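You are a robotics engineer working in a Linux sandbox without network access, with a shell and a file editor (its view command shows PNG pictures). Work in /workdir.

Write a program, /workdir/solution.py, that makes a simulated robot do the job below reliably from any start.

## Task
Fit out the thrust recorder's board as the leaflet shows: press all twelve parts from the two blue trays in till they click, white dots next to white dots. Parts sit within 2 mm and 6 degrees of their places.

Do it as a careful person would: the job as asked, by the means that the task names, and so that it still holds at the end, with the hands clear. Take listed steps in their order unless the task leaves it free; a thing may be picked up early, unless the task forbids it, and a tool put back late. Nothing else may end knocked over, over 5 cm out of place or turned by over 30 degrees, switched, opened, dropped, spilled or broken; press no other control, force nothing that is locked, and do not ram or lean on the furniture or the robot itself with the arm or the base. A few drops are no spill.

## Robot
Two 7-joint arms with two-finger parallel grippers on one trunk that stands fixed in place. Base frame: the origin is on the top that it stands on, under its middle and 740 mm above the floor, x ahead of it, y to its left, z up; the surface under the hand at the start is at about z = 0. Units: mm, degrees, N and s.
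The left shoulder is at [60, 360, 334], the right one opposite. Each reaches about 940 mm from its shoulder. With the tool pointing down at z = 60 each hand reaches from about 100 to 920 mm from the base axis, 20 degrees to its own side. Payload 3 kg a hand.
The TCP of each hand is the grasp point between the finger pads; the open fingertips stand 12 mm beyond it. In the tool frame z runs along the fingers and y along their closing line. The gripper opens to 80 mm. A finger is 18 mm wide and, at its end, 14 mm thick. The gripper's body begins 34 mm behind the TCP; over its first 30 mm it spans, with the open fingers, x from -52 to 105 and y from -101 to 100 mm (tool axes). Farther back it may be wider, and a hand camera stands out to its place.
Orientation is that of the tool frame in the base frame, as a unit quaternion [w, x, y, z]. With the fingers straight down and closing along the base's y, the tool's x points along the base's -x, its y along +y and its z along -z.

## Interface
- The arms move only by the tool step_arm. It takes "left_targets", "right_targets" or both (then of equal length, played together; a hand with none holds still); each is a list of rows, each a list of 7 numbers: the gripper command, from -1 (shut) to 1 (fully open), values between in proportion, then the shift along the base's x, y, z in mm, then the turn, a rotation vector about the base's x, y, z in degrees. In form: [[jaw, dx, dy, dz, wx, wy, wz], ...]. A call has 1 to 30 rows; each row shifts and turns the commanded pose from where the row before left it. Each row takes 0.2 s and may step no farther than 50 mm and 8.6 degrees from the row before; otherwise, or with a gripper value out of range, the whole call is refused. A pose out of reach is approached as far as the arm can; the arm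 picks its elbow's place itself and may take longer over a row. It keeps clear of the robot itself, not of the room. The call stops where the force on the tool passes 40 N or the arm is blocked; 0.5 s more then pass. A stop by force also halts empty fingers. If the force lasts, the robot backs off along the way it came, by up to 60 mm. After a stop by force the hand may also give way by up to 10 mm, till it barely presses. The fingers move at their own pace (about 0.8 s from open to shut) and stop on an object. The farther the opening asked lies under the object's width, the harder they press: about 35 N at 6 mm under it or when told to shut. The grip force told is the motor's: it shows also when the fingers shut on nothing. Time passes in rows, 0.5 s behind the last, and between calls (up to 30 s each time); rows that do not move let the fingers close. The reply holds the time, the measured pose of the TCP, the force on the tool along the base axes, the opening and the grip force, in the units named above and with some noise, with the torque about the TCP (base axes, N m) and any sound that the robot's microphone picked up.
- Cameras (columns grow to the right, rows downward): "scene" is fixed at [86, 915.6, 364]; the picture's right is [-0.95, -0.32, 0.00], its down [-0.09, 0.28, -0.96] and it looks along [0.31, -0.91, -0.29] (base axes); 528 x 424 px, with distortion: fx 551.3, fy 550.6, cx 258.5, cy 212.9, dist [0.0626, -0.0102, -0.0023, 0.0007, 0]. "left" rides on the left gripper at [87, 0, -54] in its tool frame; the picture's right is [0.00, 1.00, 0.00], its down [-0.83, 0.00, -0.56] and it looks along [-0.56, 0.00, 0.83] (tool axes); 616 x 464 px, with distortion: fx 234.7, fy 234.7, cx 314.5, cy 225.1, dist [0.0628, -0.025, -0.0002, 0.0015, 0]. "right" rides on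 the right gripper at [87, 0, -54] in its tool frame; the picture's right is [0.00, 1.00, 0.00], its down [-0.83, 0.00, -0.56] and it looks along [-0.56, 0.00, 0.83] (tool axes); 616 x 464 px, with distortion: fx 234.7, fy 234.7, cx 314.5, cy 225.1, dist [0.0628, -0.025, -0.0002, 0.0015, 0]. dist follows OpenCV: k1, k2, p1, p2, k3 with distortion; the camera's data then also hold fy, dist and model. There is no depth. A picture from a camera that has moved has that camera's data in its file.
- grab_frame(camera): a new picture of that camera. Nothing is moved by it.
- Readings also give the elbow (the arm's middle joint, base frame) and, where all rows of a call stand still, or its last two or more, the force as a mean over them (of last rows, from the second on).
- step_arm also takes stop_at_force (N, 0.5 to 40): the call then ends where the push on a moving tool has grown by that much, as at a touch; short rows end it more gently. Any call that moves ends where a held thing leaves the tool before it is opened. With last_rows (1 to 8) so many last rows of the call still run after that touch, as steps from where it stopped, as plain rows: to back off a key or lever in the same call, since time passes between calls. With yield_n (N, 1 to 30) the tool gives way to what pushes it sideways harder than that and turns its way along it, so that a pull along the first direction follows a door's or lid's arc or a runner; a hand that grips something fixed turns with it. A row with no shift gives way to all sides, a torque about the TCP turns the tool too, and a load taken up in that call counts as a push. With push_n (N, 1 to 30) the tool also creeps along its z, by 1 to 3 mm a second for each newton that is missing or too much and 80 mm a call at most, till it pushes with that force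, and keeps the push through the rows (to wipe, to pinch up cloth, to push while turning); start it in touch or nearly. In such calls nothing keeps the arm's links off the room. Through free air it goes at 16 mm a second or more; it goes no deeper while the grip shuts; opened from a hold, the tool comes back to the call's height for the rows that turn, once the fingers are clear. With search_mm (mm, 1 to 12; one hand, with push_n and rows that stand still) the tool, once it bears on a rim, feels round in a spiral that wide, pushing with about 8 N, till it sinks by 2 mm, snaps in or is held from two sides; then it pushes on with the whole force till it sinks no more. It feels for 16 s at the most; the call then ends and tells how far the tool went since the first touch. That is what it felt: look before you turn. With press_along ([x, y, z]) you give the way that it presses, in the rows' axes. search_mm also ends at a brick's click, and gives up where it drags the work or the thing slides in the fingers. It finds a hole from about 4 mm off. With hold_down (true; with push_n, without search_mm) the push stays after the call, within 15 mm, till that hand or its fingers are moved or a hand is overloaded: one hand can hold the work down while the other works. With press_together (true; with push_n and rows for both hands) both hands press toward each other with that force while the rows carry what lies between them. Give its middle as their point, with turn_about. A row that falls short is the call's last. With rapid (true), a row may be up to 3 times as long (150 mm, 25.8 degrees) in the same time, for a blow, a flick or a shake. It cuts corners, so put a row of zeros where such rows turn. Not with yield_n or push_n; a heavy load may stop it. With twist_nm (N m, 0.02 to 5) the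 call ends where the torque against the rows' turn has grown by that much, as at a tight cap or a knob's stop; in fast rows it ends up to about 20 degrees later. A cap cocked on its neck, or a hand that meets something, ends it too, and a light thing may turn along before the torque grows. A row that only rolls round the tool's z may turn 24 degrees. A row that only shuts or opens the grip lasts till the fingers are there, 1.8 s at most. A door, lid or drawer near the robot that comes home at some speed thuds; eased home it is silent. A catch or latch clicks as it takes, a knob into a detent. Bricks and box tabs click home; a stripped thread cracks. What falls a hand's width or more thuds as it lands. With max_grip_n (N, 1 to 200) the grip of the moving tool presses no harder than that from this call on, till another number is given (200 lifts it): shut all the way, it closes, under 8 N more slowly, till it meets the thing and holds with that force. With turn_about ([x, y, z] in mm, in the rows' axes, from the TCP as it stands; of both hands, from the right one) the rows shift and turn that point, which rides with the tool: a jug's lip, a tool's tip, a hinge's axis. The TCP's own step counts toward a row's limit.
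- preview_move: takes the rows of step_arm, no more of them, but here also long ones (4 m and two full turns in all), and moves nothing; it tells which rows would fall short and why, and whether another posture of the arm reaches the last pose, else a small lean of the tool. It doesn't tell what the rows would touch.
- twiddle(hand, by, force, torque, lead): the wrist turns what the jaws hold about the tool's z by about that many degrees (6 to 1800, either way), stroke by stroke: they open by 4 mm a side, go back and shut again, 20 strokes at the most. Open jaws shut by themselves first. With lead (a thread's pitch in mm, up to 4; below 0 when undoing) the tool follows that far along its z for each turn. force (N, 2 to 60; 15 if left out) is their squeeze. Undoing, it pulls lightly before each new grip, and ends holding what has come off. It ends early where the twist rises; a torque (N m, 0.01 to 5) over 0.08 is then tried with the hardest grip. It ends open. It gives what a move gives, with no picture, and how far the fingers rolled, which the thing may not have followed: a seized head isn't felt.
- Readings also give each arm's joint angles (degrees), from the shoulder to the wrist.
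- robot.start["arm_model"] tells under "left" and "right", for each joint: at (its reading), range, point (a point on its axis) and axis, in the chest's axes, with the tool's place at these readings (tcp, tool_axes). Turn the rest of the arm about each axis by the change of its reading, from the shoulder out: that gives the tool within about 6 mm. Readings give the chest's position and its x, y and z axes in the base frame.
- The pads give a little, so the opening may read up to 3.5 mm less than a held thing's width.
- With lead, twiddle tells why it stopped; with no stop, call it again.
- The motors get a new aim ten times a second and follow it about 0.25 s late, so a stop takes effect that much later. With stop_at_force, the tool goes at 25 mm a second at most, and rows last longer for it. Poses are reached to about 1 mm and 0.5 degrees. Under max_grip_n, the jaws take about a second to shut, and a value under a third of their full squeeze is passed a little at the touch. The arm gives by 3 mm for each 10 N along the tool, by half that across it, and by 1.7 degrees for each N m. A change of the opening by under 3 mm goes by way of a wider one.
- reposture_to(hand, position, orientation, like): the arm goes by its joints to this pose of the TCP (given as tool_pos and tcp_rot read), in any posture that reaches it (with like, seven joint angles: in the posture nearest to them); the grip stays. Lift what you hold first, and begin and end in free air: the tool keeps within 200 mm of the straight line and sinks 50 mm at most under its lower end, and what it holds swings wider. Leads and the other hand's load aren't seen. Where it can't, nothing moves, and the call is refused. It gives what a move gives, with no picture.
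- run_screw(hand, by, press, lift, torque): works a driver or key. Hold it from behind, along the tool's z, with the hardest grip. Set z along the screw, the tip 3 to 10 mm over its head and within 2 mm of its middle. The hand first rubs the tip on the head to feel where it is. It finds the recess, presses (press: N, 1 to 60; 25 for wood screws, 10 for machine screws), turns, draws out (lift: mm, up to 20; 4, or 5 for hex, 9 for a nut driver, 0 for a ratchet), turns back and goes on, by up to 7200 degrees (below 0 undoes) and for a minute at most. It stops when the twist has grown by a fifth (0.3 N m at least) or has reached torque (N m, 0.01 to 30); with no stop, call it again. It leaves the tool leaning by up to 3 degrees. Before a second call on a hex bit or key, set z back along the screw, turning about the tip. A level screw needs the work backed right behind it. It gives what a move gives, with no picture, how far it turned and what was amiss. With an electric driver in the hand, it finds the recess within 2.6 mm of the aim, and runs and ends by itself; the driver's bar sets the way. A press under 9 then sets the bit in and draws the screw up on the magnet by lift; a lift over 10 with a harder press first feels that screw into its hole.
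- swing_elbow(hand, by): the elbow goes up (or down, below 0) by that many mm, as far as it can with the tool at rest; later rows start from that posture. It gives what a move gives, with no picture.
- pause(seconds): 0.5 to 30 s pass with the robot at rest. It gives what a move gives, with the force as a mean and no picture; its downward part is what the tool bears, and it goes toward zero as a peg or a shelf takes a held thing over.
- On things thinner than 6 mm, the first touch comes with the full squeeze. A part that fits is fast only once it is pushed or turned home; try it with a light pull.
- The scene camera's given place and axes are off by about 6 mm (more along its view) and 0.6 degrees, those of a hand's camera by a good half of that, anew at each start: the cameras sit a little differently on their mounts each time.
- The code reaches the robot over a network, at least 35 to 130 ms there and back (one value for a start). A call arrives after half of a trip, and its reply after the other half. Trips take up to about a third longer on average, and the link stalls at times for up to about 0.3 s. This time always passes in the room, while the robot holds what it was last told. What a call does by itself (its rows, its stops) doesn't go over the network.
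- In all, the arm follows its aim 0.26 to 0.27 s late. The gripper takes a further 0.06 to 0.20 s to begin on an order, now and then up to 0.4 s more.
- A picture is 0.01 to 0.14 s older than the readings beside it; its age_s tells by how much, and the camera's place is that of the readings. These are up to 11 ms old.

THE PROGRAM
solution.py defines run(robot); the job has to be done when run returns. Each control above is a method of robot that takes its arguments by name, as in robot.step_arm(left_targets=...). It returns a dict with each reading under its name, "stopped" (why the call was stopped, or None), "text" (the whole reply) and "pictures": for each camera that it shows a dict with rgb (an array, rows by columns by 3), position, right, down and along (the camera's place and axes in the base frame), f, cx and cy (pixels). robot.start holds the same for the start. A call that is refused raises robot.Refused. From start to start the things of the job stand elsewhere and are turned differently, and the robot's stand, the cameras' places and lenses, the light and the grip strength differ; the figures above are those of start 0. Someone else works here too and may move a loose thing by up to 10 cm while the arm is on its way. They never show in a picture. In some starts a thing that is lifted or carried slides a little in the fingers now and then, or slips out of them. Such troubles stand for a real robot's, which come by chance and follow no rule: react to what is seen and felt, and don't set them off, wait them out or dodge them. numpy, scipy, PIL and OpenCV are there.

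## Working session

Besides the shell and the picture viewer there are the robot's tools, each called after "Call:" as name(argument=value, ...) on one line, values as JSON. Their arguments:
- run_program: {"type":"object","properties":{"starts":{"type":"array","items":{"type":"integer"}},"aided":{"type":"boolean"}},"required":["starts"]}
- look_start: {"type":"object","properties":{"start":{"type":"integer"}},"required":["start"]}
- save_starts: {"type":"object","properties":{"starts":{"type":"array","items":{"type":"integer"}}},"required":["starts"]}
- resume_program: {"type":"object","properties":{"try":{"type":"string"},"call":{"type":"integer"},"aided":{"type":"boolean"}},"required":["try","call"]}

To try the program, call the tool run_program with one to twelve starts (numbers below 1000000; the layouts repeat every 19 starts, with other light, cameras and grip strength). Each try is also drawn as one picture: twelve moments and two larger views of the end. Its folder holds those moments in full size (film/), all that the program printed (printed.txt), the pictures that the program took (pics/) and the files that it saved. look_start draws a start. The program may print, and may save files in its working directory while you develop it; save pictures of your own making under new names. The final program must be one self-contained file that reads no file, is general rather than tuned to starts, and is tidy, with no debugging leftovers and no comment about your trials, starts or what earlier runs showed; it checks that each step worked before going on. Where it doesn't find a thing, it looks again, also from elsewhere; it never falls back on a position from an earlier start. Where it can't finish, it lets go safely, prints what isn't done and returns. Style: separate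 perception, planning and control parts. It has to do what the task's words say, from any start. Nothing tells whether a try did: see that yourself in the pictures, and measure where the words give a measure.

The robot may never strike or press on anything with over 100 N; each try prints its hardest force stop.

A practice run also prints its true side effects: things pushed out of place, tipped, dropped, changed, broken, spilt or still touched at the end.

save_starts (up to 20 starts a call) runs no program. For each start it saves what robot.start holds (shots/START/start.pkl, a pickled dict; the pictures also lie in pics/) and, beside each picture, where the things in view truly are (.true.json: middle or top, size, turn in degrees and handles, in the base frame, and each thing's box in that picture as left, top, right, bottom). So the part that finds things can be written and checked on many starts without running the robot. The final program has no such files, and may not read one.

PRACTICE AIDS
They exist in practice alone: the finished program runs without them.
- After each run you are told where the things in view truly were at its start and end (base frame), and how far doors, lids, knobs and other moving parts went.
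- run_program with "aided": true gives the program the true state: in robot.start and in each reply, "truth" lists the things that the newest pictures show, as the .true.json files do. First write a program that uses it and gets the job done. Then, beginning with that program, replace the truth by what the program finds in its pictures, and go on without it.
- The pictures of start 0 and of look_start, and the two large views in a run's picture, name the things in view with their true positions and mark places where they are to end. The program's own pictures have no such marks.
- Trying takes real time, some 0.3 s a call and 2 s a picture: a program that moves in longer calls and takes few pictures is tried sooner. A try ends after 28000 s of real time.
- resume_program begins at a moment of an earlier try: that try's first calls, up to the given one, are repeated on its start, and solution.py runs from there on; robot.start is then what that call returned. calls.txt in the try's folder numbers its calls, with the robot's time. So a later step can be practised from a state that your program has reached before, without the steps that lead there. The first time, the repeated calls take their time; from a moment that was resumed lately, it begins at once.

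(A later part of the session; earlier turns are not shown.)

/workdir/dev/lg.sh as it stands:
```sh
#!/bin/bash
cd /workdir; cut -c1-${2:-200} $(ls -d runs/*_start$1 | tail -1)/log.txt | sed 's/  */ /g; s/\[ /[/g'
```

```bash
cd /workdir; ls runs | tail -14; dev/lg.sh 59 170 | grep -n "CPU" | head -20; dev/lg.sh 59 170 | awk '/===== CPU/{f=1} f{print}' | head -90
```

```text
018_start3
018_start5
019_start57
019_start58
019_start59
019_start60
019_start62
019_start64
019_start65
019_start66
019_start68
019_start70
019_start74
019_start75
128: 629 ===== CPU t=849 cpu=194
135: 679 ===== CPU t=901 cpu=210
142: 732 ===== CPU t=966 cpu=228
150: 785 ===== CPU t=1036 cpu=246
157: 837 ===== CPU t=1103 cpu=263
164: 890 ===== CPU t=1172 cpu=280
172: 943 ===== CPU t=1239 cpu=296
175: 955 !!! SETBACK in fit giving up on CPU
176: 955 ######## SKIPPING CPU
 629 ===== CPU t=849 cpu=194
 635 recognise 1v processor [161.3 285.3 8.6] y35 up[-0. 0. 1.] low2.2 s5.3 m0.31 TRUE d[0.3 0.3 2.6] dyaw -0 tilt 0 
 638 !!! SETBACK in swing the right hand did not get where it was sent (out of reach)
 645 make_safe done 
 679 follow_board True 0.40 [0.5 0.2 0.2 -0.1] 
 679 note_all leaflet [521. -11. 0.] trays [[365.0, 245.0], [361.0, -268.0]]
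 rela[421, -350] knob[476, -127] proc[164, 284] ampl[217, -119] ampl[228, -53] knob[457, 8] disp[526, 277] knob[10, 55]? knob[10, -55]? knob[302, 752]? proc[142, 274
 679 ===== CPU t=901 cpu=210
 687 recognise 1v processor [161.4 285.5 7. ] y35 up[-0. 0. 1.] low0.5 s5.3 m0.30 TRUE d[0.4 0.5 1. ] dyaw -0 tilt 0 
 690 !!! SETBACK in swing the right hand did not get where it was sent (out of reach)
 697 make_safe done 
 732 follow_board True 0.39 [0.4 -1. 0. -0.1] 
 732 note_all leaflet [521. -12. 0.] trays [[365.0, 244.0], [361.0, -269.0]]
 knob[476, -128] rela[421, -350] ampl[229, -53] ampl[217, -120] proc[164, 285] knob[457, 6] disp[528, 273] knob[10, -57]? knob[10, 54]? knob[76, -266]? proc[142, 274
 732 ===== CPU t=966 cpu=228
 740 recognise 1v processor [161.3 285.2 9.7] y35 up[-0. 0. 1.] low3.3 s5.1 m0.31 TRUE d[0.3 0.2 3.7] dyaw -0 tilt 0 
 743 !!! SETBACK in swing the right hand did not get where it was sent (out of reach)
 750 make_safe done 
 782 swing [-6. -2. -1. 132. -4. 84. -5.] off [18. -0. -18. 0. -0. -0. 0.] 
 785 follow_board True 0.43 [-0.5 0.4 0.3 0.1] 
 785 note_all leaflet [519. -9. 0.] trays [[365.0, 245.0], [361.0, -268.0]]
 knob[475, -127] rela[420, -349] ampl[228, -52] ampl[217, -120] proc[164, 285] disp[528, 276] knob[457, 8] knob[10, 56]? knob[10, -55]? knob[74, -265]? proc[142, 275
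 785 ===== CPU t=1036 cpu=246
 793 recognise 1v processor [161. 285.2 12.8] y35 up[0. -0. 1.] low6.4 s4.7 m0.22 TRUE d[-0. 0.2 6.8] dyaw -0 tilt 0 
 796 !!! SETBACK in swing the right hand did not get where it was sent (out of reach)
 803 make_safe done 
 837 follow_board True 0.41 [-0.1 0.3 0.2 0. ] 
 837 note_all leaflet [521. -11. 0.] trays [[365.0, 244.0], [362.0, -268.0]]
 rela[421, -350] knob[476, -128] proc[164, 286] ampl[228, -53] ampl[217, -119] knob[457, 8] disp[528, 277] knob[10, 55]? knob[10, -53]? knob[301, 754]? proc[142, 275
 837 ===== CPU t=1103 cpu=263
 845 recognise 1v processor [161. 285.3 7. ] y35 up[-0. 0. 1.] low0.6 s5.3 m0.30 TRUE d[0. 0.3 1. ] dyaw -0 tilt 0 
 848 !!! SETBACK in swing the right hand did not get where it was sent (out of reach)
 855 make_safe done 
 890 follow_board True 0.38 [0.5 -0.6 0. -0.2] 
 890 note_all leaflet [521. -10. 0.] trays [[365.0, 244.0], [361.0, -268.0]]
 knob[476, -127] ampl[228, -52] ampl[217, -120] proc[164, 285] rela[421, -351] knob[457, 6] disp[528, 273] knob[10, -57]? knob[12, 54]? knob[464, 458]? proc[142, 275
 890 ===== CPU t=1172 cpu=280
 898 recognise 1v processor [161.4 285.2 12.7] y35 up[0. -0. 1.] low6.3 s4.6 m0.21 TRUE d[0.4 0.2 6.7] dyaw -0 tilt 0 
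 901 !!! SETBACK in swing the right hand did not get where it was sent (out of reach)
 908 make_safe done 
 940 swing [-6. -2. -1. 132. -4. 84. -5.] off [18. -0. -18. 0. -0. -0. 0.] 
 943 follow_board True 0.45 [0. 0.3 0. 0.1] 
 943 note_all leaflet [519. -9. 0.] trays [[366.0, 245.0], [362.0, -268.0]]
 knob[476, -127] rela[420, -349] ampl[229, -52] proc[164, 285] ampl[217, -120] disp[528, 276] knob[457, 8] knob[10, 54]? knob[10, -55]? knob[76, 264]? proc[142, 275]
 943 ===== CPU t=1239 cpu=296
 952 recognise 1v processor [161.5 285.4 7.7] y35 up[-0. 0. 1.] low1.2 s5.3 m0.30 TRUE d[0.5 0.4 1.7] dyaw -0 tilt 0 
 955 !!! SETBACK in swing the right hand did not get where it was sent (out of reach)
 955 !!! SETBACK in fit giving up on CPU
 955 ######## SKIPPING CPU
 962 make_safe done 
 962 ===== RELAY t=1277 cpu=300
 966 recognise 1v relay [418.5 -348.2 16.1] y-87 up[0. -0. 1.] low5.9 s4.8 m0.07 TRUE d[0.5 -0.2 2.1] dyaw -0 tilt 0 
 969 recognise 2v relay [418.5 -348. 14.7] y-87 up[0. -0. 1.] low4.5 s4.8 m0.08 TRUE d[0.5 -0. 0.7] dyaw -0 tilt 0 
 975 pick right [418.5 -348. 25. ] y-267 t0 in part [0. 0. 20.5] open 24 cost 0.0
 976 refit 3v [0. -0. 0. 0.] s4.1 TRUE d[0.5 -0. 0.7] dyaw -0 tilt 0 
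 982 ease_in short -0.5 off [0.8 -0.1 0.5] F [-0.3 -0.3 0.3] 
 984 grip w 15.0/15.5 F [0.3 -0.9 -0.1] 
 991 fit_grip [2.8 -0. 0. -0. 0.2 0.3] marks [320, -162] TRUE d[2.1 -0.5 -2.9] dyaw -0 tilt 1 
 991 follow_board True 0.38 [-0.1 0.4 0.1 -0. ] 
 994 fit_grip [-0.1 -0. 0. -0. 0.1 0.3] marks [330, -220] TRUE d[2. 0.3 -2.8] dyaw -0 tilt 1 
 994 follow_board True 0.38 [-0.3 0.2 0. 0. ] 
1001 press False h6.1 [353.7 -21.8 40.1] y90 t1 7.1/1 6.7/3 6.7/6 6.6/9 6.1/12 6.0/6 side [1.1 0. ] F [5. -1.] 
1002 is_held_down False [0.7 0.2 0.3] 
1006 fit_grip [0.2 -0. 0. -0. 0.2 0.1] marks [312, -141] TRUE d[2.1 -0.6 -2.9] dyaw -1 tilt 1 
1006 follow_board True 0.39 [0.2 0. 0. -0. ] 
1014 press False h7.2 [353.8 -21.7 40.1] y90 t1 7.7/2 7.6/4 7.6/9 7.3/10 7.2/13 7.4/5 side [-1.1 -0.7] F [1. 0.] 
1015 is_held_down False [0.7 0.1 -0.3] 
1016 !!! SETBACK in seat the relay does not go in as it is held
1022 fit_grip [0.1 0. 0. -0. 0.1 0.1] marks [401, -198] TRUE d[2.5 -0.1 -3.2] dyaw -1 tilt 0 
1024 stop row 7 (right hand): TOUCH
1026 put_down [230. 34. 13.] 
1032 make_safe done 
1066 follow_board True 0.41 [0. -0.4 0.2 0. ] 
1066 note_all leaflet [521. -12. 0.] trays [[365.0, 244.0], [362.0, -268.0]]
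 rela[229, 35] knob[476, -129] proc[164, 285] ampl[217, -120] ampl[228, -54] knob[457, 8] disp[528, 276] knob[10, 56]? knob[10, -54]? knob[302, 753]? proc[142, 275]?
1066 ===== RELAY t=1390 cpu=326
1070 recognise 1v relay [230.2 35.2 9.5] y-91 up[0. -0. 1.] low-0.7 s4.8 m0.11 TRUE d[0.2 -0.8 -0.5] dyaw -1 tilt 0 
1073 recognise 2v relay [230.2 35.1 10.5] y-90 up[0. -0. 1.] low0.3 s4.7 m0.09 TRUE d[0.2 -0.9 0.5] dyaw -0 tilt 0 
1076 pick left [230.2 35.1 20.7] y-90 t0 in part [0. 0. 20.5] open 24 cost 0.0
1077 refit 3v [0.1 0.2 0.2 0.3] s5.3 TRUE d[0.3 -0.6 0.6] dyaw -0 tilt 0 
1084 ease_in short 0.6 off [-0.2 0.1 -0.6] F [0.6 -0.2 0. ] 
1086 grip w 15.2/15.5 F [0.2 -0.3 -0.6] 
1093 fit_grip [-0.6 -0.1 0. 0. 0.1 -0.1] marks [410, -126] TRUE d[-1. 0.4 0.2] dyaw 0 tilt 0 
1093 follow_board True 0.45 [-0.3 0.2 0.1 0.1] 
1105 heard: snap
1107 press True h-0.3 [353.7 -23.5 40.4] y-91 t1 6.8/0 5.6/1 4.3/3 4.3/2 3.8/4 2.4/7 2.2/7 1.6/9 -0.3/8 -0.3/10 -0.3/2 side [-0.5 0.1] F [1. -0.] 
1110 refit 1v [0.4 -0.2 0. 0.3] s4.0 TRUE d[0.1 -1. 0. ] dyaw -0 tilt 2 
1110 ===== BUZZER t=1459 cpu=334
1119 recognise 1v knob [474.6 -126.4 6.3] y-3 up[-0. -0. 1.] low-1.0 s4.9 m0.81 TRUE d[-0.4 0.6 -1.7] dyaw 102 tilt 0 
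1125 recognise 2v knob [474.9 -126.5 7.4] y8 up[-0. -0. 1.] low0.1 s3.2 m0.81 TRUE d[-0.1 0.5 -0.6] dyaw 113 tilt 0 (4s)
```

```bash
cd /workdir; dev/lg.sh 74 190 | awk '$1>=880 && $1<=1010' | head -90
```

```text
 882 heard: snap
 884 press True h0.8 [223.1 -106.7 45.4] y-69 t0 5.9/-1 5.8/1 5.0/3 3.9/4 3.5/7 2.7/9 1.5/7 0.8/7 0.8/-0 side [-0.2 -0.8] F [7. 1.] 
 887 refit 1v [-0.3 -0.8 0. -0.3] s2.2 TRUE d[0.4 0.2 -0.2] dyaw -1 tilt 0 
 887 ===== POWER t=1243 cpu=242
 897 recognise 1v terminal plug [325. -440.7 5.3] y93 up[-0. -1. -0.1] low-2.1 s4.0 m0.41 TRUE d[1. 0.3 -0.7] dyaw -1 tilt 90 
 904 recognise 2v terminal plug [324.5 -440.9 6.5] y93 up[-0. -1. -0.] low0.6 s3.0 m0.36 TRUE d[0.5 0.1 0.5] dyaw -1 tilt 90 
 911 pick right [324.5 -440.9 13.2] y-267 t0 in part [0. -6.9 9.9] open 28 cost 4.0
 912 refit 3v [-0.1 0.1 0.2 0.3] s3.0 TRUE d[0.4 0.1 0.4] dyaw -0 tilt 90 
 919 ease_in short -0.8 off [1.7 -0.1 0.8] F [0. 1.2 -0.9] 
 921 grip w 14.6/19.8 F [-0.1 0.4 0.3] 
 925 stop ght hand): the force on the tool passed its limit at 45 N (the readings are from after the stop)
 925 !!! SETBACK in swing the right hand did not get where it was sent (stopped (right hand): the force on the tool passed its limit at 45 N (the readings are from after the stop); the comma
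 933 fit_grip [-1.1 -2.3 -0. -0. 0.2 -0.7] marks [1691, 0] TRUE d[-0.9 0.2 0. ] dyaw 0 tilt 91 
 935 stop row 8 (right hand): the force on the tool passed its limit at 40 N (the readings are from after the stop)
 937 put_down [251. 34. 6.] 
 943 make_safe done 
 977 follow_board True 0.55 [-3.6 8.8 0. -5.3] 
 977 note_all leaflet [506. 230. 0.] trays [[308.0, 201.0], [299.0, -258.0]]
 977 ===== POWER t=1352 cpu=269
 984 recognise 1v None amplifier [343. -185. 10.] 
 987 recognise 1v None amplifier [343. -185. 10.] 
 990 recognise 1v None amplifier [361. -179. 10.] 
 993 recognise 1v terminal plug [352.8 -163.7 28.5] y125 up[-1. 0. 0.3] low17.1 s1.4 m0.02 
 999 recognise 2v None amplifier [353. -164. 29.] 
1007 recognise 2v None amplifier [353. -164. 29.] 
1010 swing [46. 1. -4. 156. -38. 33. -44.] off [-15. 0. 14. 0. -1. -0. 1.] 
```

```bash
cd /workdir/dev; cat t_calls.py replay.py; python3 t_calls.py 59 634 641 | cut -c1-420; echo; python3 t_calls.py 74 921 943 | cut -c1-330
```

```text
from replay import *
np.set_printoptions(precision=0,suppress=True,linewidth=220)
def pose(r,h): return Pose(r[h+'_tool_pos'],Rotation.from_quat(np.roll(r[h+'_tcp_rot'],-1)).as_matrix())
R=records(rundir(sys.argv[1])); a,b=int(sys.argv[2]),int(sys.argv[3])
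for i in range(a,b+1):
    n,k,r=R[i]; h=k.get('hand') or k.get('camera') or [x for x in k if 'targets' in x][0][:-8]
    s=f'{i} {n[:7]} {h[0]} '
    if n=='reposture_to': s+=f"to {np.array(k['position'])} like {np.array(k['like'])} "
    if n in('step_arm','preview_move'): rows=np.array(k[h+'_targets']); s+=f"{len(rows)}r sum {rows[:,1:].sum(0)} jaw {(rows[-1,0]+1)*40:.0f} "
    if isinstance(r,str): s+='REFUSED'
    elif n=='preview_move': s+='ok' if 'every row' in r['text'] else r['text'][-260:]
    elif n!='grab_frame':
        p=pose(r,h); s+=f"-> {p.p} y{yaw_of(p):.0f} t{angle_between(-p.R[:,2],Z):.0f} q {np.array(r[h+'_joint angles'])} w{r[h+'_gripper_width']:.1f} F{np.array(r[h+'_ft_force'])} {(r['stopped'] or '')[:60]} "+' '.join(l for l in r['text'].split('\n') if l.startswith('heard'))
    print(s.replace('  ',' ').replace('  ',' '))
"""replay(run, upto) re-runs the present code on a recorded try; gives the Fitter at that call."""
import lib
lib.REPLAY=True
exec(compile(open('/workdir/dev/z_log.py').read(),'z_log','exec'),lib.__dict__)
from lib import *
class _S: n=0; truth=[]; t=0
lib.SPY=_S(); lib.LOG=open(os.devnull,'w')
class Done(BaseException): pass
def records(run):
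    R=[]
    with open(run+'/rec.pkl','rb') as f:
        while True:
            try: R.append(pickle.load(f))
            except EOFError: return R
def unpack(r): return {**r,'pictures':{c:{**p,'rgb':cv2.imdecode(p['rgb'],1)} for c,p in r['pictures'].items()}}
def rundir(s): return s if '/' in str(s) else sorted(glob.glob(f'/workdir/runs/*_start{s}'))[-1]
class Fake:
    class Refused(Exception): pass
    def __init__(s,run,upto): s.R=records(rundir(run)); s.start=unpack(s.R[0][2]); s.i=0; s.upto=upto
    def __getattr__(s,n):
        def f(**k):
            s.i+=1
            if s.i>s.upto or s.i>=len(s.R): raise Done
            if s.R[s.i][0]!=n: print('DIVERGED at',s.i,n,s.R[s.i][0]); raise Done
            r=s.R[s.i][2]
            if isinstance(r,str): raise s.Refused(r)
            return unpack(r)
        return f
def replay(run,upto=10**9,quiet=True):
    lib.SPY=Spy(Fake(run,upto)); f=Fitter(lib.SPY)
    if not quiet: lib.LOG=sys.stdout
    try: f.work()
    except Done: pass
    return f
def grabbed(run,mount):
    """all views of a recorded run, by call number"""
    R=records(rundir(run)); st=unpack(R[0][2]); V={}; rd=dict(st)
    class Rb:
        start=st
        def grab_frame(s,camera): return s.r
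    rb=Rb(); A={h:Arm(rb,h,rd) for h in SHOULDERS}
    for h in A: A[h].mount=mount[h]
    class Lazy(dict):
        def __missing__(s,n):
            k=n
            while R[k][0]!='step_arm': k-=1
            rd.update(R[k][2]); rb.r=unpack(R[n][2]); v=A[R[n][1]['camera']].look(); v.truth=rb.r.get('truth'); v.width=A[v.hand].width; return v
    return Lazy(),R
def logged(run):
    import re
    L=[l for l in open(rundir(run)+'/log.txt') if ' calibrate ' in l]; R=records(rundir(run)); M={}; B={}
    for l in L:
        a=[np.array(x.split(),float) for x in re.findall(r'\[([^\]]*)\]',l)]; n=int(l.split()[0])
        while R[n][0]!='grab_frame': n-=1
        h=R[n][1]['camera']; M[h]=Pose(a[0],rot(a[1])); B[h]=Pose(a[2],rot(Z*float(l.split(']')[-1].split()[0])))
    return M,B
634 step_ar r 4r sum [ -0. 0. -51. 0. -0. -0.] jaw 26 -> [216. 316. 60.] y30 t20 q [64. 56. 13. 73. 3. 67. 42.] w25.9 F[-0. 0. 1.] 
635 grab_fr r 
636 preview r 1r sum [ 0. 0. 50. 0. 0. 0.] jaw 26 ok
637 step_ar r 4r sum [ 0. 0. 50. 0. 0. 0.] jaw 26 -> [216. 316. 109.] y30 t20 q [64. 51. 14. 74. 3. 70. 43.] w25.9 F[0. 0. 0.] 
638 repostu r to [202. 164. 9.] like [ 60. 44. 11. 104. 6. 59. -6.] -> [206. 174. 20.] y71 t27 q [ 60. 43. 12. 104. 4. 59. -6.] w24.9 F[ 5. 18. 19.] 
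639 step_ar r 6r sum [ 4. 4. 41. 0. 0. 0.] jaw 26 -> [207. 168. 50.] y70 t29 q [ 59. 40. 13. 104. 5. 63. -5.] w26.0 F[-0. 0. -0.] 
640 preview r 1r sum [ 0. 0. 60. 0. 0. 0.] jaw 26 ok
641 step_ar r 4r sum [ 0. 0. 60. 0. 0. 0.] jaw 26 -> [207. 168. 110.] y70 t29 q [ 58. 33. 14. 105. 6. 69. -5.] w26.0 F[1. 0. 1.] 

921 step_ar r 2r sum [0. 0. 0. 0. 0. 0.] jaw 0 -> [ 325. -442. 12.] y-266 t0 q [ 58. 32. -50. 162. 98. 24. -180.] w14.6 F[-0. 0. 0.] 
922 step_ar r 6r sum [-0. 0. 42. 0. 0. 0.] jaw 0 -> [ 325. -444. 54.] y-266 t0 q [ 69. 19. -65. 168. 77. 17. -165.] w14.5 F[-1. -1. -0.] 
923 preview r 1r sum [ 50. -16. 56. 0. 0. 0.] jaw 0 ok
924 step_ar r 5r sum [ 50. -16. 56. 0. 0. 0.] jaw 0 -> [ 375. -459. 109.] y-266 t0 q [ 92. 25. -96. 164. 56. 30. -150.] w14.0 F[1. 0. 0.] 
925 repostu r to [ 304. -235. 14.] like [ 43. 16. -13. 161. 20. 27. -89.] -> [ 314. -259. 23.] y-263 t19 q [ 47. 14. -20. 163. 20. 24. -91.] w14.0 F[1. 1. 2.] stopped (right hand): the force on the tool passed its limit 
926 step_ar r 6r sum [ 4. 1. 42. 0. 0. 0.] jaw 0 -> [ 318. -260. 64.] y-263 t19 q [ 49. 3. -27. 165. 6. 31. -82.] w14.0 F[0. 0. 0.] 
927 preview r 1r sum [ 0. 0. 46. 0. 0. 0.] jaw 0 ok
928 step_ar r 4r sum [ 0. 0. 46. 0. 0. 0.] jaw 0 -> [ 317. -260. 110.] y-263 t19 q [ 47. -9. -28. 166. -5. 41. -74.] w14.0 F[ 0. 0. -0.] 
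929 repostu r to [251. 29. 110.] like [ 64. 7. -0. 150. -0. 23. -47.] -> [250. 29. 110.] y-249 t0 q [ 62. 7. 2. 150. -0. 23. -47.] w14.3 F[ 1. -0. 0.] 
930 preview r 3r sum [ 1. -0. -98. -0. -0. 0.] jaw 0 ok
931 step_ar r 4r sum [ 1. -0. -56. -0. -0. 0.] jaw 0 -> [252. 27. 53.] y-249 t0 q [ 62. 17. 1. 149. -2. 14. -46.] w14.3 F[ 0. -0. -0.] 
932 step_ar r 3r sum [-2. 2. 1. -0. 0. 0.] jaw 0 -> [250. 30. 54.] y-249 t0 q [ 62. 17. 1. 149. -2. 14. -46.] w14.3 F[ 0. 0. -1.] 
933 grab_fr r 
934 step_ar r 3r sum [ 0. 0. -26. 0. 0. 0.] jaw 0 -> [251. 30. 30.] y-249 t0 q [ 62. 21. 1. 148. -2. 11. -45.] w14.3 F[ 0. -1. -0.] 
935 step_ar r 8r sum [ 0. 0. -24. 0. 0. 0.] jaw 0 -> [250. 31. 12.] y-249 t0 q [ 63. 25. 1. 147. -3. 9. -45.] w14.3 F[-0. 1. 1.] stopped in row 8 (right hand): the force on the tool passed 
936 step_ar r 2r sum [0. 0. 0. 0. 0. 0.] jaw 26 -> [250. 31. 12.] y-249 t0 q [ 63. 25. 1. 147. -3. 9. -45.] w25.8 F[ 0. 0. -0.] 
937 step_ar r 6r sum [-0. 0. 42. 0. 0. 0.] jaw 26 -> [248. 30. 55.] y-249 t0 q [ 62. 17. 2. 149. -2. 15. -45.] w25.8 F[-0. 0. 0.] 
938 preview r 1r sum [ 0. 0. 55. 0. 0. 0.] jaw 26 ok
939 step_ar r 4r sum [ 0. 0. 55. 0. 0. 0.] jaw 26 -> [248. 31. 112.] y-249 t0 q [ 60. 6. 4. 150. -1. 24. -46.] w25.8 F[-1. 0. -0.] 
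940 repostu r to [ 460. -102. 389.] like [ 31. -15. 2. 126. -1. 68. -22.] -> [ 460. -102. 389.] y55 t1 q [ 31. -15. 2. 126. -0. 68. -22.] w25.8 F[-1. -0. 0.] 
941 repostu r to [ 350. -350. 660.] like [ 2. -36. -0. 102. -0. 113. 2.] -> [ 350. -350. 660.] y0 t0 q [ 2. -36. -0. 102. 0. 113. 2.] w25.8 F[-0. 0. -0.] 
942 preview r 1r sum [ 0. 0. 0. -0. 0. -0.] jaw 26 ok
943 step_ar r 3r sum [ 0. 0. 0. -0. 0. -0.] jaw 26 -> [ 350. -350. 660.] y-0 t0 q [ 2. -36. 0. 102. -0. 113. 2.] w25.8 F[0. 1. 1.] 
```

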